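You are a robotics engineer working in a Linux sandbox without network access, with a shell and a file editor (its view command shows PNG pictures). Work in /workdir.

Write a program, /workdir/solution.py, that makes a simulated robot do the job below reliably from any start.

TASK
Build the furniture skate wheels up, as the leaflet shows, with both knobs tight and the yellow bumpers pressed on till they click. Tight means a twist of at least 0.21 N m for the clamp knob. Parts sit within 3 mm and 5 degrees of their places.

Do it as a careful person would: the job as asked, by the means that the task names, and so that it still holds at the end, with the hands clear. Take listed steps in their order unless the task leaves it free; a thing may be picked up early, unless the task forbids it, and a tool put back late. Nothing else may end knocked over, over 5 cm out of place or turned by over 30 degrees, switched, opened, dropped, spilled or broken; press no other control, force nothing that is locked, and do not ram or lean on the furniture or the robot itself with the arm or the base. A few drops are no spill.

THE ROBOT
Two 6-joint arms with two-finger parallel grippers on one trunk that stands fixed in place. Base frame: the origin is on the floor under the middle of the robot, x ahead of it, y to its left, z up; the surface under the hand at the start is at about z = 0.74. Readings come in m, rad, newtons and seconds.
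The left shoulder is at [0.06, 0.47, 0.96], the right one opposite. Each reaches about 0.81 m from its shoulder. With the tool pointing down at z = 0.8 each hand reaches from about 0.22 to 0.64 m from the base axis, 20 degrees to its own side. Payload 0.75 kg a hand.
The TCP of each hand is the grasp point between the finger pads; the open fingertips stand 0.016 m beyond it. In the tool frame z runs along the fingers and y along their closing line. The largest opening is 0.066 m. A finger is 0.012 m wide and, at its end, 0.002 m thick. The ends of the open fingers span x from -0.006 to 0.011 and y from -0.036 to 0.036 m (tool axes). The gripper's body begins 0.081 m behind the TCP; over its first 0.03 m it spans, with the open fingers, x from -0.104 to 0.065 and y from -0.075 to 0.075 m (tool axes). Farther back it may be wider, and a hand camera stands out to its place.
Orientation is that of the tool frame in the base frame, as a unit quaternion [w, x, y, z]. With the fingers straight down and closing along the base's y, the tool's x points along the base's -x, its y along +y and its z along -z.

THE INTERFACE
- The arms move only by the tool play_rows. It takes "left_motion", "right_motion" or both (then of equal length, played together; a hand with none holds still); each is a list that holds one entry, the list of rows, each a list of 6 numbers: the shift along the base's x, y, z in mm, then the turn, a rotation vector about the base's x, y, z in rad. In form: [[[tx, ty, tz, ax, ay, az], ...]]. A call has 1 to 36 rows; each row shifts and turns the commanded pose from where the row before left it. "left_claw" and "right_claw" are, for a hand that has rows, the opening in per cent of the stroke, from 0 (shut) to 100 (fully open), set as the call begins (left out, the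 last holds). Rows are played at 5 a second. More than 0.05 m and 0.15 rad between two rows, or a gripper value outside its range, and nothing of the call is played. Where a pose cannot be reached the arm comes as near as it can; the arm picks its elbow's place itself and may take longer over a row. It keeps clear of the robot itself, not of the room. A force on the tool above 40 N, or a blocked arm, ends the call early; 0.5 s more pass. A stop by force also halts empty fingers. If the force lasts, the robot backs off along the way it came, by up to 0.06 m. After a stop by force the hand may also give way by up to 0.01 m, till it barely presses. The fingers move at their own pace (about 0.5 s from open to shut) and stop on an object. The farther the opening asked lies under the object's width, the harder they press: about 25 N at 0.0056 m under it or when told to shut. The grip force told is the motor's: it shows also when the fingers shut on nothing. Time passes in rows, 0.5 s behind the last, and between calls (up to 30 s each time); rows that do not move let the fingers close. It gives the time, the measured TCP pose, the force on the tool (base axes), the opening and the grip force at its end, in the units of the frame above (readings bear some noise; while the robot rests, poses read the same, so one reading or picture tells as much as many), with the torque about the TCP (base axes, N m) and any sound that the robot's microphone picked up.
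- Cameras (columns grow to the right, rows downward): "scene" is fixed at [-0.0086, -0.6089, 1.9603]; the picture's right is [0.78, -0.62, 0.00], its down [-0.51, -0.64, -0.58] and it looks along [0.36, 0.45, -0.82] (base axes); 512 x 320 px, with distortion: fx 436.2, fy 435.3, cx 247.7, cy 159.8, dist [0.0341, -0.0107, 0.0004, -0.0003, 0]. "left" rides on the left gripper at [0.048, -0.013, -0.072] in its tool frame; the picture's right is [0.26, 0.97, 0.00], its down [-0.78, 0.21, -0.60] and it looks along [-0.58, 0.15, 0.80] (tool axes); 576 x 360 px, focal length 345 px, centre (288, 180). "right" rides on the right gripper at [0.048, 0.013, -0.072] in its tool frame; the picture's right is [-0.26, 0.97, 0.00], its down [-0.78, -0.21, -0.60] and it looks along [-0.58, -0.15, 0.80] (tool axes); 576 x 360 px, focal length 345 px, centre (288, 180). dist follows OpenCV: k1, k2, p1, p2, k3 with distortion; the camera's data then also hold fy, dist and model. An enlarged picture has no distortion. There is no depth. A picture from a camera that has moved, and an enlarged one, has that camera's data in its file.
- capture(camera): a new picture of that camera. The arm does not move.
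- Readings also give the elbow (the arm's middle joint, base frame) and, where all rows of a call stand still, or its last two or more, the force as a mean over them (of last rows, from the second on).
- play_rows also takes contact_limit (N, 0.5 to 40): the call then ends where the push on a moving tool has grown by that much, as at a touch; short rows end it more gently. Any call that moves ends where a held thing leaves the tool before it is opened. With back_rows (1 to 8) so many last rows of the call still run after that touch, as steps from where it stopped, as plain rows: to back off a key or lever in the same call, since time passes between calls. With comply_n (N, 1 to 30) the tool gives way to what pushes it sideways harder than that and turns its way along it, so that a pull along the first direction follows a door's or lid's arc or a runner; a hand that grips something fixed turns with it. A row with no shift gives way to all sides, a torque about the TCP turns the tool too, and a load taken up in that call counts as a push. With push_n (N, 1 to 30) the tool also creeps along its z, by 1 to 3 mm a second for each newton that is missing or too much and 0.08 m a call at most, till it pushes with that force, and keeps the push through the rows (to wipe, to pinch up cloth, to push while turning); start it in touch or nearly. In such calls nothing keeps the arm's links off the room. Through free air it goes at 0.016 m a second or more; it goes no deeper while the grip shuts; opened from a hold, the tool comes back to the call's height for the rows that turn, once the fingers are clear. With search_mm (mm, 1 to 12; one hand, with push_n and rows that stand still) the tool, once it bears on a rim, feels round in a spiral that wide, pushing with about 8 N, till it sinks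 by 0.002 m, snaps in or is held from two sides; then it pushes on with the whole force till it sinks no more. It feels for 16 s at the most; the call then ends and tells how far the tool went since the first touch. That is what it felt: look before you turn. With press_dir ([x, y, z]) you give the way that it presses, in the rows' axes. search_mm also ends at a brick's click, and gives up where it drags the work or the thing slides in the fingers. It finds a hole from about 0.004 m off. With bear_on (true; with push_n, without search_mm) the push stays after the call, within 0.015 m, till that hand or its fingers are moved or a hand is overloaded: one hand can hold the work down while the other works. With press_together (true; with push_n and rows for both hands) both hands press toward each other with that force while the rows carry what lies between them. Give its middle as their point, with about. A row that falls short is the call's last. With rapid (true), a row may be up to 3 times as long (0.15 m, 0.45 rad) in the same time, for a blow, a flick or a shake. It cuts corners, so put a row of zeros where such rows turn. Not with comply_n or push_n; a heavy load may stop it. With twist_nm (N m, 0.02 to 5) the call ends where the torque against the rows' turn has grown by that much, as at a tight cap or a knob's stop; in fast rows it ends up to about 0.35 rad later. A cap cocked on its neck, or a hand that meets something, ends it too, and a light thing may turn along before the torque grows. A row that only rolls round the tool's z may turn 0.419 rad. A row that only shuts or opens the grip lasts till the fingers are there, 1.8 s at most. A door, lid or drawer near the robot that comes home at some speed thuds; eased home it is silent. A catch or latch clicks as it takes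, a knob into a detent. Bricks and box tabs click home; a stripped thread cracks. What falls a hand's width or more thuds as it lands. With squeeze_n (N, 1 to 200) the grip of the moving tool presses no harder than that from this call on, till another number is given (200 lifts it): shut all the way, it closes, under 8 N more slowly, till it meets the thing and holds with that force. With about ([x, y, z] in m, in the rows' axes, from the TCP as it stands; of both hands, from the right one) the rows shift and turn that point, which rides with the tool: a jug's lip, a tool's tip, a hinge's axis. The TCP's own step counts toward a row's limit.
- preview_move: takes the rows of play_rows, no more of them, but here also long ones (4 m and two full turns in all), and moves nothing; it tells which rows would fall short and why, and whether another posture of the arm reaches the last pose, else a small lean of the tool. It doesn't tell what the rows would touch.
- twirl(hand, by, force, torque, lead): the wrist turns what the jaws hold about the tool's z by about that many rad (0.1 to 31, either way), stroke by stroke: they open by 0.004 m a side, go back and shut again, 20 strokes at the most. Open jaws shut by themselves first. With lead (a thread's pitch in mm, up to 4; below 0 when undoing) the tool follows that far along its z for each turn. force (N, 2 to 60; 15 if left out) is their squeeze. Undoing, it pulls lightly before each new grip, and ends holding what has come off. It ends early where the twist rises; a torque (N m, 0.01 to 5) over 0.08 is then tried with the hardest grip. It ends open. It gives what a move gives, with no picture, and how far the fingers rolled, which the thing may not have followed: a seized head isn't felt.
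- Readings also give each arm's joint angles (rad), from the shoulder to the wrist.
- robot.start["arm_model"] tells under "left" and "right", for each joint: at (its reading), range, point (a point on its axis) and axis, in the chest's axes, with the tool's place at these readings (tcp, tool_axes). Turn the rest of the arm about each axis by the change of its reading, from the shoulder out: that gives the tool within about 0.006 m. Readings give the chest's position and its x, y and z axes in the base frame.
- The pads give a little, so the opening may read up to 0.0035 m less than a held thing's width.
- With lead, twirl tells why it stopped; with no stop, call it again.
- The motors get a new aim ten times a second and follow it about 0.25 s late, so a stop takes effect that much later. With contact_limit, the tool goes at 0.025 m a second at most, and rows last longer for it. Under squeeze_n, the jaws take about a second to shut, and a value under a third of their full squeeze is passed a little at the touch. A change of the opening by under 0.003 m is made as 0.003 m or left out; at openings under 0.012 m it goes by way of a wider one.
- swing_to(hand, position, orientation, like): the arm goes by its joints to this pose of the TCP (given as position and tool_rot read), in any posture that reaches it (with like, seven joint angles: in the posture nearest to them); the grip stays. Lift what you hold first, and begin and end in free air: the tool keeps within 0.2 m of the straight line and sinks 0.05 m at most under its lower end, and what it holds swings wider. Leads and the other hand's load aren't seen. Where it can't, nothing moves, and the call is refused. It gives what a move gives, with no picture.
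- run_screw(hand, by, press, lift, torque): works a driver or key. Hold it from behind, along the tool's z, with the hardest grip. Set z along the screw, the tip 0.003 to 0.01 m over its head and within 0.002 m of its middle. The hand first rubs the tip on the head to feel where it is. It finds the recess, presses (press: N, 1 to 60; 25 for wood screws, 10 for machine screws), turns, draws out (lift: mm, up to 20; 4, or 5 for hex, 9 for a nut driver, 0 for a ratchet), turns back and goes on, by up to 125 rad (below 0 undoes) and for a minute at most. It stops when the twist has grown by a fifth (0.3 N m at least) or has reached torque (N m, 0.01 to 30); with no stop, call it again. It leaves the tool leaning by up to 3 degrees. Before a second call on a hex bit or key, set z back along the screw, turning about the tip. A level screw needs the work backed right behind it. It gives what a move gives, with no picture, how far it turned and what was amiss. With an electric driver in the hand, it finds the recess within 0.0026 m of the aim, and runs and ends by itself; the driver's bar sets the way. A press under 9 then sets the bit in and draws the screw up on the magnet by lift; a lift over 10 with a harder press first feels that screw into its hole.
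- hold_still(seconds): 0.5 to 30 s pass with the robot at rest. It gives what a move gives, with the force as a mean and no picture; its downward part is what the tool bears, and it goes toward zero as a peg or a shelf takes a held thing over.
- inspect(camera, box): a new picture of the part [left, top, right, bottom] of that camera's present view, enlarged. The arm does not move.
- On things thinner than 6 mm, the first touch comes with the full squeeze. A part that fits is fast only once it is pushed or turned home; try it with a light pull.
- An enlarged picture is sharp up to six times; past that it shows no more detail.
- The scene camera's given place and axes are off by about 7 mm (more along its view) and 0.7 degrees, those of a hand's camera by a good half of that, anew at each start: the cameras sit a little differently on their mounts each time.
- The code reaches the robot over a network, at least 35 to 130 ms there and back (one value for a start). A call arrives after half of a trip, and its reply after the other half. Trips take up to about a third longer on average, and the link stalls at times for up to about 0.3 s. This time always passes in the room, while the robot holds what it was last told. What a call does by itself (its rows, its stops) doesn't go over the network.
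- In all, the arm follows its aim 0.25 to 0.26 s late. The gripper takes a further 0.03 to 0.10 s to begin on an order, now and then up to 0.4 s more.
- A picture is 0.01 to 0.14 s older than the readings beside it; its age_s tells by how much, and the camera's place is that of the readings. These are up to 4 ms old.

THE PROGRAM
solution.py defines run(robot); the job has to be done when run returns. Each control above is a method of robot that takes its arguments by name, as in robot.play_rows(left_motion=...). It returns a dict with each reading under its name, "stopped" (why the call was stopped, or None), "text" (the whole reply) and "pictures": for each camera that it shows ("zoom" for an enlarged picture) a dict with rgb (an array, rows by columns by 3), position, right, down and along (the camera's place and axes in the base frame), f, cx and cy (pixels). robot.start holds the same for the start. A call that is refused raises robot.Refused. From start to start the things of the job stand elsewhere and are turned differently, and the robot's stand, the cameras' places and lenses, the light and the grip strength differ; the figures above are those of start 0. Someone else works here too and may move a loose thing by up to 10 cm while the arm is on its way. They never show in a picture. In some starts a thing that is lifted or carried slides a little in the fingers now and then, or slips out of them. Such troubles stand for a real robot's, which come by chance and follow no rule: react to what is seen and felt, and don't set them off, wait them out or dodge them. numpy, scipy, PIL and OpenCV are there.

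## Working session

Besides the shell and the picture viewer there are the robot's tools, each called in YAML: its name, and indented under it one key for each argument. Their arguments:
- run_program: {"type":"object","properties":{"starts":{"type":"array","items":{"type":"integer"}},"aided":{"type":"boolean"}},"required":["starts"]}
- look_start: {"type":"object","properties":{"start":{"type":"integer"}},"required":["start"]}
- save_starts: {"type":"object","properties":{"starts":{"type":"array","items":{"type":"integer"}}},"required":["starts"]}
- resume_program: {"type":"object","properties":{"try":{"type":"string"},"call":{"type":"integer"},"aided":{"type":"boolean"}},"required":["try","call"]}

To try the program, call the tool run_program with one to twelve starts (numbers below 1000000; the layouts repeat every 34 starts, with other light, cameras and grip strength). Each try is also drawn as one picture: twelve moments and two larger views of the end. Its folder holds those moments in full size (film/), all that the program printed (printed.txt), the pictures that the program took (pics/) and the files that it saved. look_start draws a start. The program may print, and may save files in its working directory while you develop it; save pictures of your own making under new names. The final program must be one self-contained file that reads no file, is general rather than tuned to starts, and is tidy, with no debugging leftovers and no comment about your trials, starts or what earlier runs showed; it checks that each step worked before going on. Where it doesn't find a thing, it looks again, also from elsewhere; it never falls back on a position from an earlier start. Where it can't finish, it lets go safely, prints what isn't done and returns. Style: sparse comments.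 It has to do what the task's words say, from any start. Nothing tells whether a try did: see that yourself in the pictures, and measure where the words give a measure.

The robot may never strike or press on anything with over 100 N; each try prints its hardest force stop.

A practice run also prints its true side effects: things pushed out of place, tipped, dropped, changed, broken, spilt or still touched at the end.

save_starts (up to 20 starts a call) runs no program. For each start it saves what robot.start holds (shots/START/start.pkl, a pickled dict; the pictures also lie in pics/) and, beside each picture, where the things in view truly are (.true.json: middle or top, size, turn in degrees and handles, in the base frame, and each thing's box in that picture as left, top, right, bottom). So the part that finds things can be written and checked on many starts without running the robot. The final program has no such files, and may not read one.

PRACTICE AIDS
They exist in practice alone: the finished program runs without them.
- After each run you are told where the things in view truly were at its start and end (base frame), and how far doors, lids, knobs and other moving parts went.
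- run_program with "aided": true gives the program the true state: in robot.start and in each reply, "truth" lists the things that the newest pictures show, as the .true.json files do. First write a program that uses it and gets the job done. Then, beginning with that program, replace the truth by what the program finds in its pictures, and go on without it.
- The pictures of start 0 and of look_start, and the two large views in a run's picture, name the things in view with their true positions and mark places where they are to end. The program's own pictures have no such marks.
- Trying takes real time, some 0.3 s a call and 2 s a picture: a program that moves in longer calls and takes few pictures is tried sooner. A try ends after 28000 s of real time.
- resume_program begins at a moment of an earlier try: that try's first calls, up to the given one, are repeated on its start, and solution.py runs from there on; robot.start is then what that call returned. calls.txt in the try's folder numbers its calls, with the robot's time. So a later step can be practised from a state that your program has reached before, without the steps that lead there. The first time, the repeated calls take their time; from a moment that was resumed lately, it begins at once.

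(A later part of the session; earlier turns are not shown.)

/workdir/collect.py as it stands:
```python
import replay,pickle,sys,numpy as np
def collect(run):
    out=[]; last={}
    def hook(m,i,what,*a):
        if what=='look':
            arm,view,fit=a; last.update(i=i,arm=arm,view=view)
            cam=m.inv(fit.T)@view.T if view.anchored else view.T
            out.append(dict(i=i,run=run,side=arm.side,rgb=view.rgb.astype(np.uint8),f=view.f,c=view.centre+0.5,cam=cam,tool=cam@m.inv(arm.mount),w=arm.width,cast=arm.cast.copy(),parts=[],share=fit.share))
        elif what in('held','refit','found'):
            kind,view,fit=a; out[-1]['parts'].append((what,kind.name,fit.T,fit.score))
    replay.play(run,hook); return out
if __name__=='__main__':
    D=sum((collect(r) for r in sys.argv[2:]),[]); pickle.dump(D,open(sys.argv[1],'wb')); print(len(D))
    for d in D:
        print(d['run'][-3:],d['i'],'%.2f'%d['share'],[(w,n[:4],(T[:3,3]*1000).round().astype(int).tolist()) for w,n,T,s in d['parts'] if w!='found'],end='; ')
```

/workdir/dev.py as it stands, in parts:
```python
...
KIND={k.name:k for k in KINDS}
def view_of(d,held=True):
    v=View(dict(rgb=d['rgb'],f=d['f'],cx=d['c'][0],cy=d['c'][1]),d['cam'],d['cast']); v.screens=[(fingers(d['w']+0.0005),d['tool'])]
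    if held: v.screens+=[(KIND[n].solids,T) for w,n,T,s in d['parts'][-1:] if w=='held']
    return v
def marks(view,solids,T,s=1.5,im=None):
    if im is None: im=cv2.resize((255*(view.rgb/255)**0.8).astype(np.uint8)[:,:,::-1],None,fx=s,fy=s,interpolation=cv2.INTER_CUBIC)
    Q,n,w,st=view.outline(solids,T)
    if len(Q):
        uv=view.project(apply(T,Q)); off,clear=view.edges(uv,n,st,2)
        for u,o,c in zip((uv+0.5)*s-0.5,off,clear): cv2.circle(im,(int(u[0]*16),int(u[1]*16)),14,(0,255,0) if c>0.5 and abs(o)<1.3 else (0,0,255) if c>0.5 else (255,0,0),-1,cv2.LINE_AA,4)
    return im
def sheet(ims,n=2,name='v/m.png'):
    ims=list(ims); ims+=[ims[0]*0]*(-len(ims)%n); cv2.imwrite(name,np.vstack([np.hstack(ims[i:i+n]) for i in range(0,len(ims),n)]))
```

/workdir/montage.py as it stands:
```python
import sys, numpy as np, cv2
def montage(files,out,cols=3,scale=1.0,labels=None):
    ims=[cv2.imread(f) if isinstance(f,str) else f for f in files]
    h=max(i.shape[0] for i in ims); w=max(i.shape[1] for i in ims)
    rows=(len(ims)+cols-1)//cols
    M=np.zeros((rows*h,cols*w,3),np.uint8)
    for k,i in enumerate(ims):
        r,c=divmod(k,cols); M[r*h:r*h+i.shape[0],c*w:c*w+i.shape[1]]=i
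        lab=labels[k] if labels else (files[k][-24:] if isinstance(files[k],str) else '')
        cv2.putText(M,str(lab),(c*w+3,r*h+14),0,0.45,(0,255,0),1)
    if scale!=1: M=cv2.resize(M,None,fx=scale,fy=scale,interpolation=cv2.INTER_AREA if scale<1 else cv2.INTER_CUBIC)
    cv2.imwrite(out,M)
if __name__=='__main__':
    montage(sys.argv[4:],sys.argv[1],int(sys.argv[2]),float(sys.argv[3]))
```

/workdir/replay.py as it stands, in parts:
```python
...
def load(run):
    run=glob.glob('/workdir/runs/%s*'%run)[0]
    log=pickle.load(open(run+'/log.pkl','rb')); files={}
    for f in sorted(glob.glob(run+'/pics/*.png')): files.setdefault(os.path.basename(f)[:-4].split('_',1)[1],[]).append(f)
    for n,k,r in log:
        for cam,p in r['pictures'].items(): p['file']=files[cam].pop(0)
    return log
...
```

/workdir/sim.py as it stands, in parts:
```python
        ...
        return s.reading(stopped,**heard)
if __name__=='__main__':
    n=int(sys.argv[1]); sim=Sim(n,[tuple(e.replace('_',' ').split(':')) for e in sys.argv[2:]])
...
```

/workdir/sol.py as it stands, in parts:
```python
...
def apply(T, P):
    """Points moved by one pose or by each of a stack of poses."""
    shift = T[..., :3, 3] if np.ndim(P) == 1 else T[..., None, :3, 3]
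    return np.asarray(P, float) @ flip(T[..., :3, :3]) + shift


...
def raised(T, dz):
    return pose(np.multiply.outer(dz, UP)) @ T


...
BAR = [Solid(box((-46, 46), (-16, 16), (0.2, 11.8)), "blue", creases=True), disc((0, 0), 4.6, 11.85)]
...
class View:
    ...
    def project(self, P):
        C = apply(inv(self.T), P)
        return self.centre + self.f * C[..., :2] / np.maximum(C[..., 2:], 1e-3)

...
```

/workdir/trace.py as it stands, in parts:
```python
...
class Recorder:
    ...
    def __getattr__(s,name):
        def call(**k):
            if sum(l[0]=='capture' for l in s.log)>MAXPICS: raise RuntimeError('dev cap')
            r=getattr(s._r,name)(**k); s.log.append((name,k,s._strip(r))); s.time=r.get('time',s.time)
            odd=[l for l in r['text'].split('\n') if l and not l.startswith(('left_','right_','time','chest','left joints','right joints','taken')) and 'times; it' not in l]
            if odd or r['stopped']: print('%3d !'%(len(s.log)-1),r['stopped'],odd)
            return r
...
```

View /workdir/runs/014_start1/film.png

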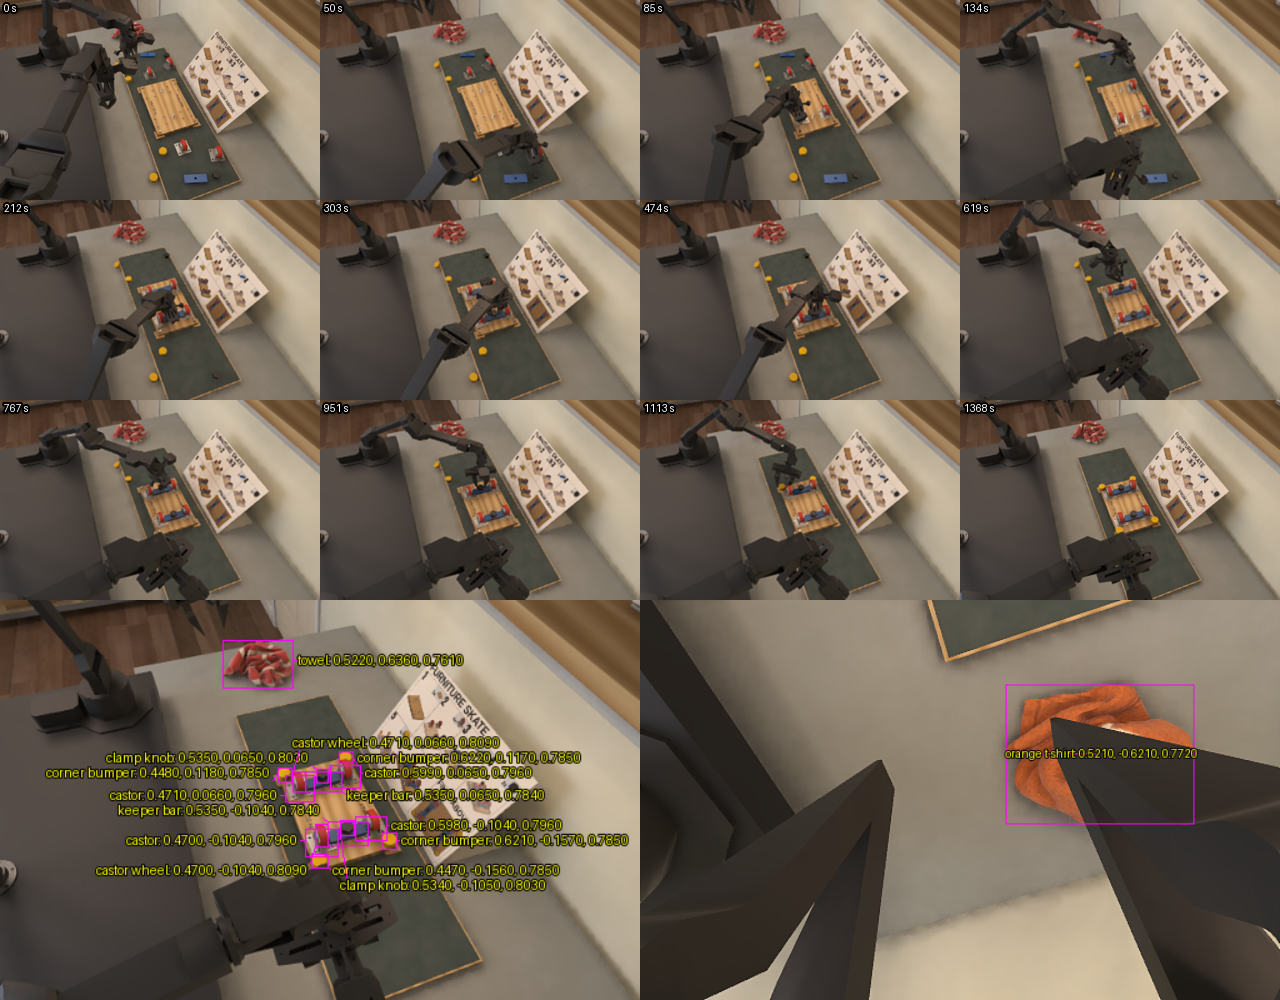

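```bash
cd /workdir; grep -E '^ ?[0-9]+ !' runs/014_start*/trace.txt | cut -c1-220; grep -E 'twist|sweep|start ' runs/014_start1/trace.txt | tail -n +22 | cut -c1-130; grep -E 'twist|sweep|start ' runs/014_start5/trace.txt | awk '{print $1,$3,$4,$5,$6,$NF}' | tr '\n' ';' | cut -c1-2500; python3 collect.py v/d014.pkl 014_start1 014_start5 014_start9 | head -1
```

```text
runs/014_start1/trace.txt:527 ! stopped in row 5 (left hand): the torque grew by the amount asked; the commanded pose is now the measured one ['stopped in row 5 (left hand): the torque grew by the amount asked; the comma
runs/014_start1/trace.txt:547 ! stopped in row 3 (left hand): the torque grew by the amount asked; the commanded pose is now the measured one ['stopped in row 3 (left hand): the torque grew by the amount asked; the comma
runs/014_start1/trace.txt:585 ! None ['heard: snap']
runs/014_start1/trace.txt:646 ! stopped in row 2 (left hand): the force on the tool passed its limit at 40 N (the readings are from after the stop); the commanded pose is now the measured one ['stops so far: 1, the harde
runs/014_start1/trace.txt:647 ! None ['stops so far: 1, the hardest at 40 N']
runs/014_start1/trace.txt:648 ! None ['stops so far: 1, the hardest at 40 N']
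runs/014_start1/trace.txt:650 ! None ['stops so far: 1, the hardest at 40 N']
runs/014_start1/trace.txt:652 ! None ['stops so far: 1, the hardest at 40 N']
runs/014_start1/trace.txt:653 ! None ['stops so far: 1, the hardest at 40 N']
runs/014_start1/trace.txt:654 ! None ['stops so far: 1, the hardest at 40 N']
runs/014_start1/trace.txt:655 ! None ['stops so far: 1, the hardest at 40 N']
runs/014_start1/trace.txt:656 ! None ['stops so far: 1, the hardest at 40 N']
runs/014_start1/trace.txt:657 ! None ['stops so far: 1, the hardest at 40 N']
runs/014_start1/trace.txt:658 ! None ['stops so far: 1, the hardest at 40 N']
runs/014_start1/trace.txt:659 ! None ['heard: snap', 'stops so far: 1, the hardest at 40 N']
runs/014_start1/trace.txt:660 ! None ['stops so far: 1, the hardest at 40 N']
runs/014_start1/trace.txt:661 ! None ['stops so far: 1, the hardest at 40 N']
runs/014_start1/trace.txt:662 ! None ['stops so far: 1, the hardest at 40 N']
runs/014_start1/trace.txt:664 ! None ['stops so far: 1, the hardest at 40 N']
runs/014_start1/trace.txt:665 ! None ['stops so far: 1, the hardest at 40 N']
runs/014_start1/trace.txt:667 ! None ['stops so far: 1, the hardest at 40 N']
runs/014_start1/trace.txt:668 ! None ['stops so far: 1, the hardest at 40 N']
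runs/014_start1/trace.txt:669 ! None ['stops so far: 1, the hardest at 40 N']
runs/014_start1/trace.txt:670 ! None ['stops so far: 1, the hardest at 40 N']
runs/014_start1/trace.txt:671 ! None ['stops so far: 1, the hardest at 40 N']
runs/014_start1/trace.txt:672 ! None ['stops so far: 1, the hardest at 40 N']
runs/014_start1/trace.txt:673 ! None ['stops so far: 1, the hardest at 40 N']
runs/014_start1/trace.txt:674 ! None ['stops so far: 1, the hardest at 40 N']
runs/014_start1/trace.txt:676 ! None ['stops so far: 1, the hardest at 40 N']
runs/014_start1/trace.txt:677 ! None ['stops so far: 1, the hardest at 40 N']
runs/014_start1/trace.txt:678 ! None ['stops so far: 1, the hardest at 40 N']
runs/014_start1/trace.txt:679 ! None ['stops so far: 1, the hardest at 40 N']
runs/014_start1/trace.txt:680 ! None ['stops so far: 1, the hardest at 40 N']
runs/014_start1/trace.txt:681 ! None ['stops so far: 1, the hardest at 40 N']
runs/014_start1/trace.txt:682 ! None ['stops so far: 1, the hardest at 40 N']
runs/014_start1/trace.txt:684 ! None ['stops so far: 1, the hardest at 40 N']
runs/014_start1/trace.txt:686 ! None ['stops so far: 1, the hardest at 40 N']
runs/014_start1/trace.txt:687 ! None ['stops so far: 1, the hardest at 40 N']
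runs/014_start1/trace.txt:688 ! None ['stops so far: 1, the hardest at 40 N']
runs/014_start1/trace.txt:689 ! None ['stops so far: 1, the hardest at 40 N']
runs/014_start1/trace.txt:690 ! None ['stops so far: 1, the hardest at 40 N']
runs/014_start1/trace.txt:691 ! None ['stops so far: 1, the hardest at 40 N']
runs/014_start1/trace.txt:693 ! None ['stops so far: 1, the hardest at 40 N']
runs/014_start1/trace.txt:694 ! None ['stops so far: 1, the hardest at 40 N']
runs/014_start1/trace.txt:695 ! None ['stops so far: 1, the hardest at 40 N']
runs/014_start1/trace.txt:696 ! None ['stops so far: 1, the hardest at 40 N']
runs/014_start1/trace.txt:697 ! None ['stops so far: 1, the hardest at 40 N']
runs/014_start1/trace.txt:698 ! None ['stops so far: 1, the hardest at 40 N']
runs/014_start1/trace.txt:699 ! None ['stops so far: 1, the hardest at 40 N']
runs/014_start1/trace.txt:700 ! None ['stops so far: 1, the hardest at 40 N']
runs/014_start1/trace.txt:701 ! None ['stops so far: 1, the hardest at 40 N']
runs/014_start1/trace.txt:703 ! None ['stops so far: 1, the hardest at 40 N']
runs/014_start1/trace.txt:705 ! None ['stops so far: 1, the hardest at 40 N']
runs/014_start1/trace.txt:706 ! None ['stops so far: 1, the hardest at 40 N']
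runs/014_start1/trace.txt:707 ! None ['stops so far: 1, the hardest at 40 N']
runs/014_start1/trace.txt:708 ! None ['stops so far: 1, the hardest at 40 N']
runs/014_start1/trace.txt:709 ! None ['stops so far: 1, the hardest at 40 N']
runs/014_start1/trace.txt:710 ! None ['stops so far: 1, the hardest at 40 N']
runs/014_start1/trace.txt:712 ! None ['stops so far: 1, the hardest at 40 N']
runs/014_start1/trace.txt:713 ! None ['stops so far: 1, the hardest at 40 N']
runs/014_start1/trace.txt:714 ! None ['stops so far: 1, the hardest at 40 N']
runs/014_start1/trace.txt:715 ! None ['stops so far: 1, the hardest at 40 N']
runs/014_start1/trace.txt:716 ! None ['stops so far: 1, the hardest at 40 N']
runs/014_start1/trace.txt:717 ! None ['stops so far: 1, the hardest at 40 N']
runs/014_start1/trace.txt:718 ! None ['stops so far: 1, the hardest at 40 N']
runs/014_start1/trace.txt:719 ! None ['stops so far: 1, the hardest at 40 N']
runs/014_start1/trace.txt:721 ! None ['stops so far: 1, the hardest at 40 N']
runs/014_start1/trace.txt:723 ! None ['stops so far: 1, the hardest at 40 N']
runs/014_start1/trace.txt:724 ! None ['stops so far: 1, the hardest at 40 N']
runs/014_start1/trace.txt:725 ! None ['stops so far: 1, the hardest at 40 N']
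runs/014_start1/trace.txt:726 ! None ['stops so far: 1, the hardest at 40 N']
runs/014_start1/trace.txt:727 ! None ['stops so far: 1, the hardest at 40 N']
runs/014_start1/trace.txt:728 ! None ['stops so far: 1, the hardest at 40 N']
runs/014_start1/trace.txt:729 ! None ['stops so far: 1, the hardest at 40 N']
runs/014_start1/trace.txt:731 ! None ['stops so far: 1, the hardest at 40 N']
runs/014_start1/trace.txt:732 ! None ['stops so far: 1, the hardest at 40 N']
runs/014_start1/trace.txt:733 ! None ['stops so far: 1, the hardest at 40 N']
runs/014_start1/trace.txt:734 ! None ['stops so far: 1, the hardest at 40 N']
runs/014_start1/trace.txt:735 ! None ['stops so far: 1, the hardest at 40 N']
runs/014_start1/trace.txt:736 ! None ['stops so far: 1, the hardest at 40 N']
runs/014_start1/trace.txt:737 ! None ['stops so far: 1, the hardest at 40 N']
runs/014_start1/trace.txt:738 ! None ['stops so far: 1, the hardest at 40 N']
runs/014_start1/trace.txt:739 ! None ['stops so far: 1, the hardest at 40 N']
runs/014_start1/trace.txt:741 ! None ['stops so far: 1, the hardest at 40 N']
runs/014_start1/trace.txt:743 ! None ['stops so far: 1, the hardest at 40 N']
runs/014_start1/trace.txt:744 ! None ['stops so far: 1, the hardest at 40 N']
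runs/014_start1/trace.txt:745 ! None ['stops so far: 1, the hardest at 40 N']
runs/014_start1/trace.txt:746 ! None ['stops so far: 1, the hardest at 40 N']
runs/014_start1/trace.txt:747 ! None ['stops so far: 1, the hardest at 40 N']
runs/014_start1/trace.txt:748 ! None ['stops so far: 1, the hardest at 40 N']
runs/014_start1/trace.txt:750 ! None ['stops so far: 1, the hardest at 40 N']
runs/014_start1/trace.txt:751 ! None ['stops so far: 1, the hardest at 40 N']
runs/014_start1/trace.txt:752 ! None ['stops so far: 1, the hardest at 40 N']
runs/014_start1/trace.txt:753 ! None ['stops so far: 1, the hardest at 40 N']
runs/014_start1/trace.txt:754 ! None ['stops so far: 1, the hardest at 40 N']
runs/014_start1/trace.txt:755 ! None ['stops so far: 1, the hardest at 40 N']
runs/014_start1/trace.txt:756 ! None ['stops so far: 1, the hardest at 40 N']
runs/014_start1/trace.txt:757 ! None ['stops so far: 1, the hardest at 40 N']
runs/014_start1/trace.txt:758 ! None ['stops so far: 1, the hardest at 40 N']
runs/014_start1/trace.txt:760 ! None ['stops so far: 1, the hardest at 40 N']
runs/014_start1/trace.txt:762 ! None ['stops so far: 1, the hardest at 40 N']
runs/014_start1/trace.txt:763 ! None ['stops so far: 1, the hardest at 40 N']
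runs/014_start1/trace.txt:764 ! None ['stops so far: 1, the hardest at 40 N']
runs/014_start1/trace.txt:765 ! None ['stops so far: 1, the hardest at 40 N']
runs/014_start1/trace.txt:766 ! None ['stops so far: 1, the hardest at 40 N']
runs/014_start1/trace.txt:768 ! None ['stops so far: 1, the hardest at 40 N']
runs/014_start1/trace.txt:769 ! None ['stops so far: 1, the hardest at 40 N']
runs/014_start1/trace.txt:771 ! None ['stops so far: 1, the hardest at 40 N']
runs/014_start1/trace.txt:772 ! None ['stops so far: 1, the hardest at 40 N']
runs/014_start1/trace.txt:773 ! None ['stops so far: 1, the hardest at 40 N']
runs/014_start1/trace.txt:774 ! None ['stops so far: 1, the hardest at 40 N']
runs/014_start1/trace.txt:775 ! None ['stops so far: 1, the hardest at 40 N']
runs/014_start1/trace.txt:776 ! None ['stops so far: 1, the hardest at 40 N']
runs/014_start1/trace.txt:777 ! None ['stops so far: 1, the hardest at 40 N']
runs/014_start1/trace.txt:779 ! None ['stops so far: 1, the hardest at 40 N']
runs/014_start1/trace.txt:780 ! None ['stops so far: 1, the hardest at 40 N']
runs/014_start1/trace.txt:782 ! None ['stops so far: 1, the hardest at 40 N']
runs/014_start1/trace.txt:783 ! None ['stops so far: 1, the hardest at 40 N']
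runs/014_start1/trace.txt:784 ! None ['stops so far: 1, the hardest at 40 N']
runs/014_start1/trace.txt:785 ! None ['stops so far: 1, the hardest at 40 N']
runs/014_start1/trace.txt:786 ! None ['stops so far: 1, the hardest at 40 N']
runs/014_start1/trace.txt:787 ! None ['stops so far: 1, the hardest at 40 N']
runs/014_start1/trace.txt:788 ! None ['stops so far: 1, the hardest at 40 N']
runs/014_start1/trace.txt:789 ! None ['stops so far: 1, the hardest at 40 N']
runs/014_start1/trace.txt:790 ! None ['heard: snap', 'stops so far: 1, the hardest at 40 N']
runs/014_start1/trace.txt:791 ! None ['stops so far: 1, the hardest at 40 N']
runs/014_start1/trace.txt:792 ! None ['stops so far: 1, the hardest at 40 N']
runs/014_start1/trace.txt:793 ! None ['stops so far: 1, the hardest at 40 N']
runs/014_start1/trace.txt:795 ! None ['stops so far: 1, the hardest at 40 N']
runs/014_start1/trace.txt:797 ! None ['stops so far: 1, the hardest at 40 N']
runs/014_start1/trace.txt:798 ! None ['stops so far: 1, the hardest at 40 N']
runs/014_start1/trace.txt:799 ! None ['stops so far: 1, the hardest at 40 N']
runs/014_start1/trace.txt:800 ! None ['stops so far: 1, the hardest at 40 N']
runs/014_start1/trace.txt:801 ! None ['stops so far: 1, the hardest at 40 N']
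runs/014_start1/trace.txt:802 ! None ['stops so far: 1, the hardest at 40 N']
runs/014_start1/trace.txt:804 ! None ['stops so far: 1, the hardest at 40 N']
runs/014_start1/trace.txt:805 ! None ['stops so far: 1, the hardest at 40 N']
runs/014_start1/trace.txt:807 ! None ['stops so far: 1, the hardest at 40 N']
runs/014_start1/trace.txt:808 ! None ['stops so far: 1, the hardest at 40 N']
runs/014_start1/trace.txt:809 ! None ['stops so far: 1, the hardest at 40 N']
runs/014_start1/trace.txt:810 ! None ['stops so far: 1, the hardest at 40 N']
runs/014_start1/trace.txt:811 ! None ['stops so far: 1, the hardest at 40 N']
runs/014_start1/trace.txt:812 ! None ['stops so far: 1, the hardest at 40 N']
runs/014_start1/trace.txt:813 ! None ['stops so far: 1, the hardest at 40 N']
runs/014_start1/trace.txt:814 ! None ['stops so far: 1, the hardest at 40 N']
runs/014_start1/trace.txt:815 ! None ['stops so far: 1, the hardest at 40 N']
runs/014_start1/trace.txt:816 ! None ['stops so far: 1, the hardest at 40 N']
runs/014_start1/trace.txt:817 ! None ['stops so far: 1, the hardest at 40 N']
runs/014_start1/trace.txt:818 ! None ['heard: snap', 'stops so far: 1, the hardest at 40 N']
runs/014_start1/trace.txt:819 ! None ['stops so far: 1, the hardest at 40 N']
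runs/014_start1/trace.txt:820 ! None ['stops so far: 1, the hardest at 40 N']
runs/014_start1/trace.txt:821 ! None ['stops so far: 1, the hardest at 40 N']
runs/014_start1/trace.txt:823 ! None ['stops so far: 1, the hardest at 40 N']
runs/014_start5/trace.txt:264 ! stopped in row 19 (right hand): the torque grew by the amount asked; the commanded pose is now the measured one ['stopped in row 19 (right hand): the torque grew by the amount asked; the c
runs/014_start5/trace.txt:474 ! stopped in row 4 (left hand): the force on the tool passed its limit at 40 N (the readings are from after the stop); the commanded pose is now the measured one ['stops so far: 1, the harde
runs/014_start5/trace.txt:475 ! None ['stops so far: 1, the hardest at 40 N']
runs/014_start5/trace.txt:476 ! stopped in row 4 (left hand): the force on the tool passed its limit at 40 N (the readings are from after the stop); the commanded pose is now the measured one ['stops so far: 2, the harde
runs/014_start5/trace.txt:477 ! None ['stops so far: 2, the hardest at 40 N']
runs/014_start5/trace.txt:479 ! None ['stops so far: 2, the hardest at 40 N']
runs/014_start5/trace.txt:481 ! None ['stops so far: 2, the hardest at 40 N']
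runs/014_start5/trace.txt:482 ! None ['stops so far: 2, the hardest at 40 N']
runs/014_start5/trace.txt:483 ! None ['stops so far: 2, the hardest at 40 N']
runs/014_start5/trace.txt:484 ! None ['stops so far: 2, the hardest at 40 N']
runs/014_start5/trace.txt:485 ! None ['stops so far: 2, the hardest at 40 N']
runs/014_start5/trace.txt:486 ! None ['stops so far: 2, the hardest at 40 N']
runs/014_start5/trace.txt:487 ! None ['stops so far: 2, the hardest at 40 N']
runs/014_start5/trace.txt:488 ! None ['stops so far: 2, the hardest at 40 N']
runs/014_start5/trace.txt:489 ! None ['stops so far: 2, the hardest at 40 N']
runs/014_start5/trace.txt:491 ! None ['stops so far: 2, the hardest at 40 N']
runs/014_start5/trace.txt:493 ! None ['stops so far: 2, the hardest at 40 N']
runs/014_start5/trace.txt:495 ! None ['stops so far: 2, the hardest at 40 N']
runs/014_start5/trace.txt:497 ! None ['stops so far: 2, the hardest at 40 N']
runs/014_start5/trace.txt:499 ! None ['stops so far: 2, the hardest at 40 N']
runs/014_start5/trace.txt:501 ! None ['stops so far: 2, the hardest at 40 N']
runs/014_start5/trace.txt:503 ! None ['stops so far: 2, the hardest at 40 N']
runs/014_start5/trace.txt:505 ! None ['stops so far: 2, the hardest at 40 N']
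runs/014_start5/trace.txt:507 ! None ['stops so far: 2, the hardest at 40 N']
runs/014_start5/trace.txt:509 ! None ['stops so far: 2, the hardest at 40 N']
runs/014_start5/trace.txt:511 ! None ['stops so far: 2, the hardest at 40 N']
runs/014_start5/trace.txt:513 ! None ['stops so far: 2, the hardest at 40 N']
runs/014_start5/trace.txt:515 ! None ['stops so far: 2, the hardest at 40 N']
< truncated lines 182-205 >
... ['stops so far: 2, the hardest at 40 N']
runs/014_start5/trace.txt:555 ! None ['stops so far: 2, the hardest at 40 N']
runs/014_start5/trace.txt:556 ! None ['stops so far: 2, the hardest at 40 N']
runs/014_start5/trace.txt:557 ! None ['stops so far: 2, the hardest at 40 N']
runs/014_start5/trace.txt:558 ! None ['stops so far: 2, the hardest at 40 N']
runs/014_start5/trace.txt:559 ! None ['stops so far: 2, the hardest at 40 N']
runs/014_start5/trace.txt:560 ! None ['stops so far: 2, the hardest at 40 N']
runs/014_start5/trace.txt:561 ! None ['stops so far: 2, the hardest at 40 N']
runs/014_start5/trace.txt:562 ! None ['stops so far: 2, the hardest at 40 N']
runs/014_start5/trace.txt:563 ! None ['stops so far: 2, the hardest at 40 N']
runs/014_start5/trace.txt:564 ! None ['stops so far: 2, the hardest at 40 N']
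runs/014_start5/trace.txt:565 ! None ['stops so far: 2, the hardest at 40 N']
runs/014_start5/trace.txt:566 ! None ['stops so far: 2, the hardest at 40 N']
runs/014_start5/trace.txt:567 ! None ['stops so far: 2, the hardest at 40 N']
runs/014_start5/trace.txt:568 ! None ['stops so far: 2, the hardest at 40 N']
runs/014_start5/trace.txt:569 ! None ['stops so far: 2, the hardest at 40 N']
runs/014_start5/trace.txt:570 ! None ['stops so far: 2, the hardest at 40 N']
runs/014_start5/trace.txt:571 ! None ['stops so far: 2, the hardest at 40 N']
runs/014_start5/trace.txt:572 ! None ['stops so far: 2, the hardest at 40 N']
runs/014_start5/trace.txt:573 ! None ['stops so far: 2, the hardest at 40 N']
runs/014_start5/trace.txt:574 ! None ['stops so far: 2, the hardest at 40 N']
runs/014_start5/trace.txt:575 ! None ['stops so far: 2, the hardest at 40 N']
runs/014_start5/trace.txt:576 ! None ['stops so far: 2, the hardest at 40 N']
runs/014_start5/trace.txt:577 ! None ['stops so far: 2, the hardest at 40 N']
runs/014_start5/trace.txt:578 ! None ['stops so far: 2, the hardest at 40 N']
runs/014_start5/trace.txt:579 ! None ['stops so far: 2, the hardest at 40 N']
runs/014_start5/trace.txt:580 ! None ['stops so far: 2, the hardest at 40 N']
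runs/014_start5/trace.txt:581 ! None ['stops so far: 2, the hardest at 40 N']
runs/014_start5/trace.txt:582 ! None ['stops so far: 2, the hardest at 40 N']
runs/014_start5/trace.txt:583 ! None ['stops so far: 2, the hardest at 40 N']
runs/014_start5/trace.txt:584 ! None ['stops so far: 2, the hardest at 40 N']
runs/014_start5/trace.txt:585 ! None ['stops so far: 2, the hardest at 40 N']
runs/014_start5/trace.txt:586 ! None ['stops so far: 2, the hardest at 40 N']
runs/014_start5/trace.txt:587 ! None ['stops so far: 2, the hardest at 40 N']
runs/014_start5/trace.txt:588 ! None ['stops so far: 2, the hardest at 40 N']
runs/014_start5/trace.txt:589 ! None ['stops so far: 2, the hardest at 40 N']
runs/014_start5/trace.txt:590 ! None ['stops so far: 2, the hardest at 40 N']
runs/014_start5/trace.txt:592 ! None ['stops so far: 2, the hardest at 40 N']
runs/014_start5/trace.txt:593 ! None ['stops so far: 2, the hardest at 40 N']
runs/014_start5/trace.txt:594 ! None ['stops so far: 2, the hardest at 40 N']
runs/014_start5/trace.txt:596 ! None ['stops so far: 2, the hardest at 40 N']
runs/014_start5/trace.txt:597 ! None ['stops so far: 2, the hardest at 40 N']
runs/014_start5/trace.txt:598 ! None ['stops so far: 2, the hardest at 40 N']
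runs/014_start5/trace.txt:599 ! None ['stops so far: 2, the hardest at 40 N']
runs/014_start5/trace.txt:600 ! None ['stops so far: 2, the hardest at 40 N']
runs/014_start5/trace.txt:601 ! None ['stops so far: 2, the hardest at 40 N']
runs/014_start5/trace.txt:602 ! None ['stops so far: 2, the hardest at 40 N']
runs/014_start5/trace.txt:603 ! None ['stops so far: 2, the hardest at 40 N']
runs/014_start5/trace.txt:604 ! None ['stops so far: 2, the hardest at 40 N']
runs/014_start5/trace.txt:605 ! None ['stops so far: 2, the hardest at 40 N']
runs/014_start5/trace.txt:606 ! None ['stops so far: 2, the hardest at 40 N']
runs/014_start5/trace.txt:607 ! None ['stops so far: 2, the hardest at 40 N']
runs/014_start5/trace.txt:608 ! None ['stops so far: 2, the hardest at 40 N']
runs/014_start5/trace.txt:609 ! None ['stops so far: 2, the hardest at 40 N']
runs/014_start5/trace.txt:610 ! None ['stops so far: 2, the hardest at 40 N']
runs/014_start5/trace.txt:611 ! None ['stops so far: 2, the hardest at 40 N']
runs/014_start5/trace.txt:612 ! None ['stops so far: 2, the hardest at 40 N']
runs/014_start5/trace.txt:613 ! None ['stops so far: 2, the hardest at 40 N']
runs/014_start5/trace.txt:614 ! None ['stops so far: 2, the hardest at 40 N']
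runs/014_start5/trace.txt:615 ! None ['stops so far: 2, the hardest at 40 N']
runs/014_start5/trace.txt:616 ! None ['stops so far: 2, the hardest at 40 N']
runs/014_start5/trace.txt:617 ! None ['stops so far: 2, the hardest at 40 N']
runs/014_start5/trace.txt:618 ! None ['stops so far: 2, the hardest at 40 N']
runs/014_start5/trace.txt:619 ! None ['stops so far: 2, the hardest at 40 N']
runs/014_start5/trace.txt:620 ! None ['stops so far: 2, the hardest at 40 N']
runs/014_start5/trace.txt:621 ! None ['stops so far: 2, the hardest at 40 N']
runs/014_start5/trace.txt:622 ! None ['stops so far: 2, the hardest at 40 N']
runs/014_start5/trace.txt:623 ! None ['stops so far: 2, the hardest at 40 N']
runs/014_start5/trace.txt:624 ! None ['stops so far: 2, the hardest at 40 N']
runs/014_start5/trace.txt:625 ! None ['stops so far: 2, the hardest at 40 N']
runs/014_start5/trace.txt:626 ! None ['stops so far: 2, the hardest at 40 N']
runs/014_start5/trace.txt:627 ! None ['stops so far: 2, the hardest at 40 N']
runs/014_start5/trace.txt:628 ! None ['stops so far: 2, the hardest at 40 N']
runs/014_start5/trace.txt:629 ! None ['stops so far: 2, the hardest at 40 N']
runs/014_start5/trace.txt:630 ! None ['stops so far: 2, the hardest at 40 N']
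runs/014_start5/trace.txt:631 ! None ['stops so far: 2, the hardest at 40 N']
runs/014_start5/trace.txt:632 ! None ['stops so far: 2, the hardest at 40 N']
runs/014_start5/trace.txt:633 ! None ['stops so far: 2, the hardest at 40 N']
runs/014_start5/trace.txt:634 ! None ['stops so far: 2, the hardest at 40 N']
runs/014_start5/trace.txt:635 ! None ['stops so far: 2, the hardest at 40 N']
runs/014_start5/trace.txt:636 ! None ['stops so far: 2, the hardest at 40 N']
runs/014_start5/trace.txt:637 ! None ['stops so far: 2, the hardest at 40 N']
runs/014_start5/trace.txt:639 ! None ['stops so far: 2, the hardest at 40 N']
runs/014_start5/trace.txt:640 ! None ['stops so far: 2, the hardest at 40 N']
runs/014_start5/trace.txt:641 ! None ['stops so far: 2, the hardest at 40 N']
runs/014_start5/trace.txt:643 ! None ['stops so far: 2, the hardest at 40 N']
runs/014_start5/trace.txt:644 ! None ['stops so far: 2, the hardest at 40 N']
runs/014_start5/trace.txt:645 ! None ['stops so far: 2, the hardest at 40 N']
runs/014_start5/trace.txt:646 ! None ['stops so far: 2, the hardest at 40 N']
runs/014_start5/trace.txt:647 ! None ['stops so far: 2, the hardest at 40 N']
runs/014_start5/trace.txt:648 ! None ['stops so far: 2, the hardest at 40 N']
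runs/014_start5/trace.txt:649 ! None ['stops so far: 2, the hardest at 40 N']
runs/014_start5/trace.txt:650 ! None ['stops so far: 2, the hardest at 40 N']
runs/014_start5/trace.txt:651 ! None ['stops so far: 2, the hardest at 40 N']
runs/014_start5/trace.txt:652 ! None ['stops so far: 2, the hardest at 40 N']
runs/014_start5/trace.txt:653 ! None ['stops so far: 2, the hardest at 40 N']
runs/014_start5/trace.txt:654 ! None ['stops so far: 2, the hardest at 40 N']
runs/014_start5/trace.txt:655 ! None ['stops so far: 2, the hardest at 40 N']
runs/014_start5/trace.txt:656 ! None ['stops so far: 2, the hardest at 40 N']
runs/014_start5/trace.txt:657 ! None ['stops so far: 2, the hardest at 40 N']
runs/014_start5/trace.txt:658 ! None ['stops so far: 2, the hardest at 40 N']
runs/014_start5/trace.txt:659 ! None ['stops so far: 2, the hardest at 40 N']
runs/014_start5/trace.txt:660 ! None ['stops so far: 2, the hardest at 40 N']
runs/014_start5/trace.txt:661 ! None ['stops so far: 2, the hardest at 40 N']
runs/014_start5/trace.txt:662 ! None ['stops so far: 2, the hardest at 40 N']
runs/014_start5/trace.txt:663 ! None ['stops so far: 2, the hardest at 40 N']
runs/014_start5/trace.txt:664 ! None ['stops so far: 2, the hardest at 40 N']
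runs/014_start5/trace.txt:665 ! None ['stops so far: 2, the hardest at 40 N']
runs/014_start5/trace.txt:666 ! None ['stops so far: 2, the hardest at 40 N']
runs/014_start5/trace.txt:667 ! None ['stops so far: 2, the hardest at 40 N']
runs/014_start5/trace.txt:668 ! None ['stops so far: 2, the hardest at 40 N']
runs/014_start5/trace.txt:669 ! None ['stops so far: 2, the hardest at 40 N']
runs/014_start5/trace.txt:670 ! None ['stops so far: 2, the hardest at 40 N']
runs/014_start5/trace.txt:671 ! None ['stops so far: 2, the hardest at 40 N']
runs/014_start5/trace.txt:672 ! None ['stops so far: 2, the hardest at 40 N']
runs/014_start5/trace.txt:673 ! None ['stops so far: 2, the hardest at 40 N']
runs/014_start5/trace.txt:674 ! None ['stops so far: 2, the hardest at 40 N']
runs/014_start5/trace.txt:675 ! None ['stops so far: 2, the hardest at 40 N']
runs/014_start5/trace.txt:676 ! None ['stops so far: 2, the hardest at 40 N']
runs/014_start5/trace.txt:677 ! None ['stops so far: 2, the hardest at 40 N']
runs/014_start5/trace.txt:678 ! None ['stops so far: 2, the hardest at 40 N']
runs/014_start5/trace.txt:679 ! None ['stops so far: 2, the hardest at 40 N']
runs/014_start5/trace.txt:680 ! None ['stops so far: 2, the hardest at 40 N']
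runs/014_start5/trace.txt:681 ! None ['stops so far: 2, the hardest at 40 N']
runs/014_start5/trace.txt:682 ! None ['stops so far: 2, the hardest at 40 N']
runs/014_start5/trace.txt:683 ! None ['stops so far: 2, the hardest at 40 N']
runs/014_start5/trace.txt:684 ! None ['stops so far: 2, the hardest at 40 N']
runs/014_start5/trace.txt:686 ! None ['stops so far: 2, the hardest at 40 N']
runs/014_start5/trace.txt:687 ! None ['stops so far: 2, the hardest at 40 N']
runs/014_start5/trace.txt:688 ! None ['stops so far: 2, the hardest at 40 N']
runs/014_start5/trace.txt:690 ! None ['stops so far: 2, the hardest at 40 N']
runs/014_start5/trace.txt:691 ! None ['stops so far: 2, the hardest at 40 N']
runs/014_start5/trace.txt:692 ! None ['stops so far: 2, the hardest at 40 N']
runs/014_start5/trace.txt:693 ! None ['stops so far: 2, the hardest at 40 N']
runs/014_start5/trace.txt:694 ! None ['stops so far: 2, the hardest at 40 N']
runs/014_start5/trace.txt:695 ! None ['stops so far: 2, the hardest at 40 N']
runs/014_start5/trace.txt:696 ! None ['stops so far: 2, the hardest at 40 N']
runs/014_start5/trace.txt:697 ! None ['stops so far: 2, the hardest at 40 N']
runs/014_start5/trace.txt:698 ! None ['stops so far: 2, the hardest at 40 N']
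runs/014_start5/trace.txt:699 ! None ['stops so far: 2, the hardest at 40 N']
runs/014_start5/trace.txt:700 ! None ['left hand out of reach, approached as far as the arm can: row 1 (row 1: the arm is stretched; short by 0.0 m and 0.052 rad)', 'stops so far: 2, the hardest at 40 N']
runs/014_start5/trace.txt:701 ! None ['stops so far: 2, the hardest at 40 N']
395 680.0   sweep left 120 19.999999999999993
466 834.0   sweep left 120 19.999999999999993
492 888.6   sweep left 120 19.999999999999993
529 966.0   twist miss [0.2 -0.1 -0.2 1.1 0.4 -2.1] F [20.0, -21.9, -9.1] M [0.53, 0.07, 0.37] w 29.4 roll 0.17
530 966.8   twist miss [0.3 -0.1 -0.2 1.4 0.6 -1.8] F [20.1, -20.8, -9.5] M [0.58, 0.11, 0.39] w 29.4 roll 0.17
531 967.7   twist miss [0.1 0.0 -0.1 1.4 0.3 -2.6] F [10.0, -12.6, 1.3] M [0.49, 0.28, 0.42] w 29.4 roll 0.24
532 968.6   twist miss [0.0 0.1 0.0 1.5 0.0 -2.9] F [10.2, -11.9, 0.3] M [0.38, 0.12, 0.42] w 29.4 roll 0.27
533 969.4   twist miss [0.1 -0.0 0.0 1.8 0.1 -2.4] F [13.9, -16.3, -4.8] M [0.61, 0.1, 0.45] w 29.4 roll 0.23
534 970.2   twist miss [-0.2 0.1 0.3 1.9 -0.2 -2.9] F [8.2, -8.7, 2.3] M [0.5, 0.04, 0.48] w 29.4 roll 0.29
535 971.0   twist miss [-0.1 0.2 0.2 1.8 -0.3 -3.4] F [9.3, -10.5, 0.0] M [0.25, 0.12, 0.5] w 29.4 roll 0.40
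536 971.8   twist miss [-0.2 0.2 0.3 1.9 -0.6 -2.8] F [10.4, -11.9, -1.0] M [0.54, 0.03, 0.5] w 29.5 roll 0.30
537 972.7   twist miss [-0.2 0.3 0.3 1.8 -0.9 -3.4] F [9.1, -10.9, -0.4] M [0.36, 0.06, 0.51] w 29.5 roll 0.38
538 973.5   twist miss [-0.0 0.2 0.1 2.2 -0.6 -3.3] F [17.0, -16.5, -6.7] M [0.54, 0.07, 0.51] w 29.5 roll 0.33
539 974.3   twist miss [0.1 0.0 0.0 2.2 -0.7 -3.3] F [4.4, -5.9, -1.9] M [0.45, -0.06, 0.54] w 29.5 roll 0.36
540 975.1   twist miss [0.0 0.0 0.0 2.1 -1.0 -3.3] F [1.2, -3.7, -1.9] M [0.42, -0.08, 0.57] w 29.5 roll 0.40
541 976.0   twist miss [-0.1 0.3 0.2 2.1 -1.1 -3.8] F [11.0, -11.1, -0.1] M [0.54, 0.06, 0.61] w 29.7 roll 0.44
549 987.5   twist miss [-0.3 -0.0 0.2 0.6 -0.2 -2.3] F [17.5, -17.8, -3.3] M [0.42, 0.09, 0.44] w 30.2 roll 0.27
550 988.4   twist miss [-0.7 -0.4 0.3 1.2 -0.2 -3.0] F [17.3, -20.8, -3.4] M [0.39, 0.14, 0.52] w 30.1 roll 0.35
551 989.3   twist miss [-0.8 -0.3 0.3 1.0 -0.5 -2.8] F [9.7, -11.2, -3.4] M [0.03, -0.04, 0.41] w 30.0 roll 0.38
552 990.1   twist miss [-0.9 -0.2 0.3 0.8 -0.6 -2.1] F [16.1, -17.4, -3.1] M [0.1, 0.26, 0.34] w 29.7 roll 0.28
553 991.0   twist miss [-1.5 -0.2 0.4 0.7 -0.4 -2.3] F [15.3, -17.4, -2.7] M [0.29, 0.14, 0.39] w 29.5 roll 0.27
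554 991.8   twist miss [-2.0 -0.3 0.5 1.2 -1.0 -3.1] F [15.6, -18.8, -3.6] M [0.35, 0.08, 0.5] w 29.5 roll 0.36
555 992.7   twist miss [-2.4 -0.0 0.2 1.6 -0.6 -3.6] F [14.7, -14.0, -5.7] M [0.13, -0.08, 0.49] w 29.5 roll 0.42
556 993.5   twist miss [-2.8 0.1 0.3 1.5 -0.7 -4.2] F [18.2, -19.9, -5.2] M [0.36, 0.13, 0.7] w 29.5 roll 0.55
177 start 60   60;182 sweep right 180 0.0 0.0;266 twist miss [-0.2 -0.2 0.23;267 twist miss [-0.3 -0.3 0.25;268 twist miss [-0.7 -0.3 0.27;269 twist miss [-0.7 -0.4 0.27;270 twist miss [-0.8 -0.3 0.28;271 twist miss [-1.0 -0.3 0.30;272 twist miss [-1.2 -0.3 0.35;273 twist miss [-1.1 -0.5 0.33;274 twist miss [-1.1 -0.4 0.40;275 twist miss [-1.0 -0.4 0.41;276 twist miss [-1.0 -0.3 0.46;299 start 5   5;304 sweep left 60 24.99999999999999 24.99999999999999;350 sweep left 60 24.99999999999999 24.99999999999999;354 sweep left 60 24.99999999999999 24.99999999999999;358 sweep left 60 24.99999999999999 24.99999999999999;362 sweep left 60 24.99999999999999 24.99999999999999;366 sweep left 60 24.99999999999999 24.99999999999999;414 sweep left 60 24.99999999999999 24.99999999999999;418 sweep left 60 24.99999999999999 24.99999999999999;422 sweep left 60 24.99999999999999 24.99999999999999;543 sweep left 60 24.99999999999999 24.99999999999999;547 sweep left 60 24.99999999999999 24.99999999999999;594 sweep left 60 24.99999999999999 24.99999999999999;641 sweep left 60 24.99999999999999 24.99999999999999;688 sweep left 60 24.99999999999999 24.99999999999999;696 twist miss [0.2 0.1 0.38;697 twist miss [0.3 0.0 0.41;698 twist miss [0.3 0.0 0.41;699 twist miss [0.2 0.1 0.49;
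262Exception ignored on flushing sys.stdout:
BrokenPipeError: [Errno 32] Broken pipe
```

```bash
cd /workdir; n=$(grep -n 'PLAN bumper' runs/014_start1/trace.txt | head -1 | cut -d: -f1); sed -n "$n,\$p" runs/014_start1/trace.txt | grep -vE 'look|eased|step|face|width|found' | cut -c1-165 | head -75
```

```text
559 996.0 PLAN bumper [87.0 137.0 0.0] left cost 0.9 from [-137.1 235.1 -21.0]  lean 30 q [-26  27 122 -64  25 -73] -> lean 30 q [ -27   58   51  -22   47 -136]
561 1001.0   refit bumper sc 0.97 n 61 shown 1.00 at [-136.8 237.2 -20.9] yaw 1 lean 0.1 x [0.2 2.1 0.1 -0.1 -0.1 1.5]
567 1010.0   held bumper sc 0.81 n 49 shown 0.88 at [83.2 135.9 35.7] yaw 14 lean 1.8 x [0.2 -0.0 4.0 0.6 -3.2 -0.5]
570 1013.7   held bumper sc 0.79 n 46 shown 0.89 at [91.9 137.5 30.6] yaw 15 lean 8.7 x [0.3 0.2 6.7 4.7 -6.6 0.6]
570 1013.7   part off [-4.9 -0.5 -6.1 -4.5 7.5 0.0]
573 1017.8   held bumper sc 0.80 n 45 shown 0.88 at [87.4 137.6 24.0] yaw 15 lean 1.2 x [-0.0 -0.1 -0.2 -1.2 0.3 0.3]
573 1017.8   part off [-0.4 -0.6 0.5 1.1 -0.5 0.0]
581 1026.8   press 10 
582 1027.8   press 14 
583 1028.8   press 18 
584 1029.8   press 22 
585 ! None ['heard: snap']
585 1030.9   press 26 snap
589 1034.7   refit bumper sc 1.00 n 66 shown 1.00 at [86.8 137.2 -0.4] yaw 13 lean 1.0 x [1.5 -2.4 -0.4 -0.6 0.7 3.1]
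589 1034.7 PLAN bumper [-87.0 137.0 0.0] left cost 0.5 from [-172.1 373.3 -34.8]  lean 10 q [-21  26 119  -2  43 -12] -> lean 10 q [-43  54  55   1  80   1]
591 1040.1   refit bumper sc 0.93 n 61 shown 1.00 at [-170.9 372.8 -28.8] yaw 7 lean 2.5 x [0.9 -0.6 6.0 0.8 -2.1 0.4]
597 1048.9   held bumper sc 0.72 n 47 shown 0.89 at [-83.8 133.4 44.0] yaw -31 lean 1.6 x [1.7 0.3 -1.6 0.2 0.4 -0.2]
600 1052.8   held bumper sc 0.70 n 45 shown 0.89 at [-88.9 139.1 26.3] yaw -31 lean 1.7 x [0.1 -0.0 -0.1 0.2 1.6 -0.3]
600 1052.8   part off [1.9 -2.1 -1.8 0.1 -1.7 -0.0]
607 1059.9   held bumper sc 0.92 n 64 shown 0.97 at [-83.0 131.8 41.4] yaw -32 lean 18.4 x [-1.6 0.1 1.6 0.2 -5.3 -0.6]
bumper: it has shifted too far in the fingers
618 1076.4   refit bumper sc 1.00 n 67 shown 1.00 at [-164.5 370.2 -27.6] yaw 2 lean 29.5 x [0.3 -1.0 -0.5 0.2 3.5 -2.2]
618 1076.4 PLAN bumper [-87.0 137.0 0.0] left cost 1.7 from [-164.5 370.2 -27.6]  lean 2 q [-21  21 126  -3  32 -20] -> lean 30 q [-31  46  76 -34  61 -74]
620 1078.9   refit bumper sc 1.00 n 65 shown 1.00 at [-164.6 369.9 -27.1] yaw 1 lean 29.1 x [-0.1 -0.3 0.6 0.3 0.4 -0.4]
628 1089.8   held bumper sc 0.74 n 45 shown 0.86 at [-88.2 137.3 44.8] yaw 60 lean 1.2 x [0.1 0.1 -7.8 -1.9 -1.4 -0.0]
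631 1093.6   held bumper sc 0.90 n 51 shown 0.86 at [-84.1 136.8 26.0] yaw 61 lean 10.5 x [0.5 -0.2 6.9 -6.1 -9.1 0.2]
631 1093.6   part off [-2.9 0.2 -1.5 6.0 8.6 -0.0]
634 1098.0   held bumper sc 0.86 n 50 shown 0.88 at [-86.6 136.6 23.9] yaw 60 lean 2.1 x [0.1 -0.1 0.6 1.1 1.3 -0.1]
634 1098.0   part off [-0.4 0.4 0.6 -1.9 -0.8 -0.0]
642 1106.6   press 10 
643 1107.8   press 14 
644 1109.0   press 18 
645 1110.0   press 22 
646 ! stopped in row 2 (left hand): the force on the tool passed its limit at 40 N (the readings are from after the stop); the commanded pose is now the measured one
646 1111.4   press 26 
647 ! None ['stops so far: 1, the hardest at 40 N']
648 ! None ['stops so far: 1, the hardest at 40 N']
649 1114.6   refit bumper sc 0.96 n 54 shown 1.00 at [-89.2 138.4 -1.5] yaw 55 lean 5.1 x [-2.7 0.2 0.6 -1.9 9.4 0.5]
650 ! None ['stops so far: 1, the hardest at 40 N']
652 ! None ['stops so far: 1, the hardest at 40 N']
653 ! None ['stops so far: 1, the hardest at 40 N']
654 ! None ['stops so far: 1, the hardest at 40 N']
655 ! None ['stops so far: 1, the hardest at 40 N']
656 ! None ['stops so far: 1, the hardest at 40 N']
656 1123.7   press 10 
657 ! None ['stops so far: 1, the hardest at 40 N']
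657 1124.7   press 14 
658 ! None ['stops so far: 1, the hardest at 40 N']
658 1125.7   press 18 
659 ! None ['heard: snap', 'stops so far: 1, the hardest at 40 N']
659 1126.7   press 22 snap
660 ! None ['stops so far: 1, the hardest at 40 N']
661 ! None ['stops so far: 1, the hardest at 40 N']
662 ! None ['stops so far: 1, the hardest at 40 N']
663 1130.4   refit bumper sc 0.95 n 57 shown 1.00 at [-88.2 138.8 -2.1] yaw 53 lean 5.7 x [1.0 0.3 -0.6 0.6 0.2 -2.0]
663 1130.4 PLAN bumper [87.0 -137.0 0.0] right cost 0.7 from [-105.0 -224.6 -21.1]  lean 25 q [ 25  26 120  47  19 102] -> lean 25 q [ 25  56  53  18  51 137]
664 ! None ['stops so far: 1, the hardest at 40 N']
665 ! None ['stops so far: 1, the hardest at 40 N']
666 1137.4   refit bumper sc 1.00 n 64 shown 1.00 at [-104.9 -225.3 -20.7] yaw 0 lean 0.2 x [0.1 -0.7 0.4 0.2 0.1 -0.1]
667 ! None ['stops so far: 1, the hardest at 40 N']
668 ! None ['stops so far: 1, the hardest at 40 N']
669 ! None ['stops so far: 1, the hardest at 40 N']
670 ! None ['stops so far: 1, the hardest at 40 N']
671 ! None ['stops so far: 1, the hardest at 40 N']
672 ! None ['stops so far: 1, the hardest at 40 N']
673 ! None ['stops so far: 1, the hardest at 40 N']
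674 ! None ['stops so far: 1, the hardest at 40 N']
675 1148.5   held bumper sc 0.68 n 49 shown 0.88 at [84.1 -135.2 34.6] yaw -2 lean 24.5 x [-2.5 -0.4 -3.9 -5.2 -0.1 -1.1]
bumper: it has shifted too far in the fingers
676 ! None ['stops so far: 1, the hardest at 40 N']
677 ! None ['stops so far: 1, the hardest at 40 N']
678 ! None ['stops so far: 1, the hardest at 40 N']
679 ! None ['stops so far: 1, the hardest at 40 N']
680 ! None ['stops so far: 1, the hardest at 40 N']
681 ! None ['stops so far: 1, the hardest at 40 N']
```

```bash
cd /workdir; sed -i "s/'right joints','taken'))/'right joints','taken','stops so far','stopped in'))/; s/r\['stopped'\],odd)/(r['stopped'] or '')[:70],odd)/" trace.py; sed -i '/! None \[.stops so far[^,]*, the hardest at [0-9]* N.\]$/d' runs/014_*/trace.txt
cat > tv.py <<'E'
"""tv.py pkl run:call ... : crops round the last fitted part, with marks"""
from dev import *
import sys
D=pickle.load(open(sys.argv[1],'rb')); ims=[]
def crop(d,k=-1,half=75,s=2,mark=True):
    w,n,T,sc=[p for p in d['parts'] if p[0]!='found'][k]; kind=KIND[n]
    if w=='held': w,n,T,sc=d['parts'][-1]
    v=view_of(d,False); c=v.project(apply(T,kind.middle))
    im=marks(v,kind.solids if mark else BAR[1:],T if mark else raised(T,-5),s); x,y=(np.clip(c,half,v.size-half)*s).astype(int)
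    im=im[y-half*s:y+half*s,x-half*s:x+half*s].copy(); cv2.putText(im,'%s:%d %.2f'%(d['run'][9:],d['i'],sc),(3,14),0,0.5,(255,255,255),1); return im
if __name__=='__main__':
    for a in sys.argv[2:]:
        r,i=a.split(':'); d=[d for d in D if d['run'].endswith('start'+r) and d['i']==int(i.rstrip('r'))][0]; ims.append(crop(d,mark=not i.endswith('r')))
    sheet(ims,4)
E
python3 tv.py v/d014.pkl 1:567 1:570 1:573r 1:597 1:600r 1:607 1:628 1:631 1:675 1:675r 1:591 1:663
```

```text
(no output)
```

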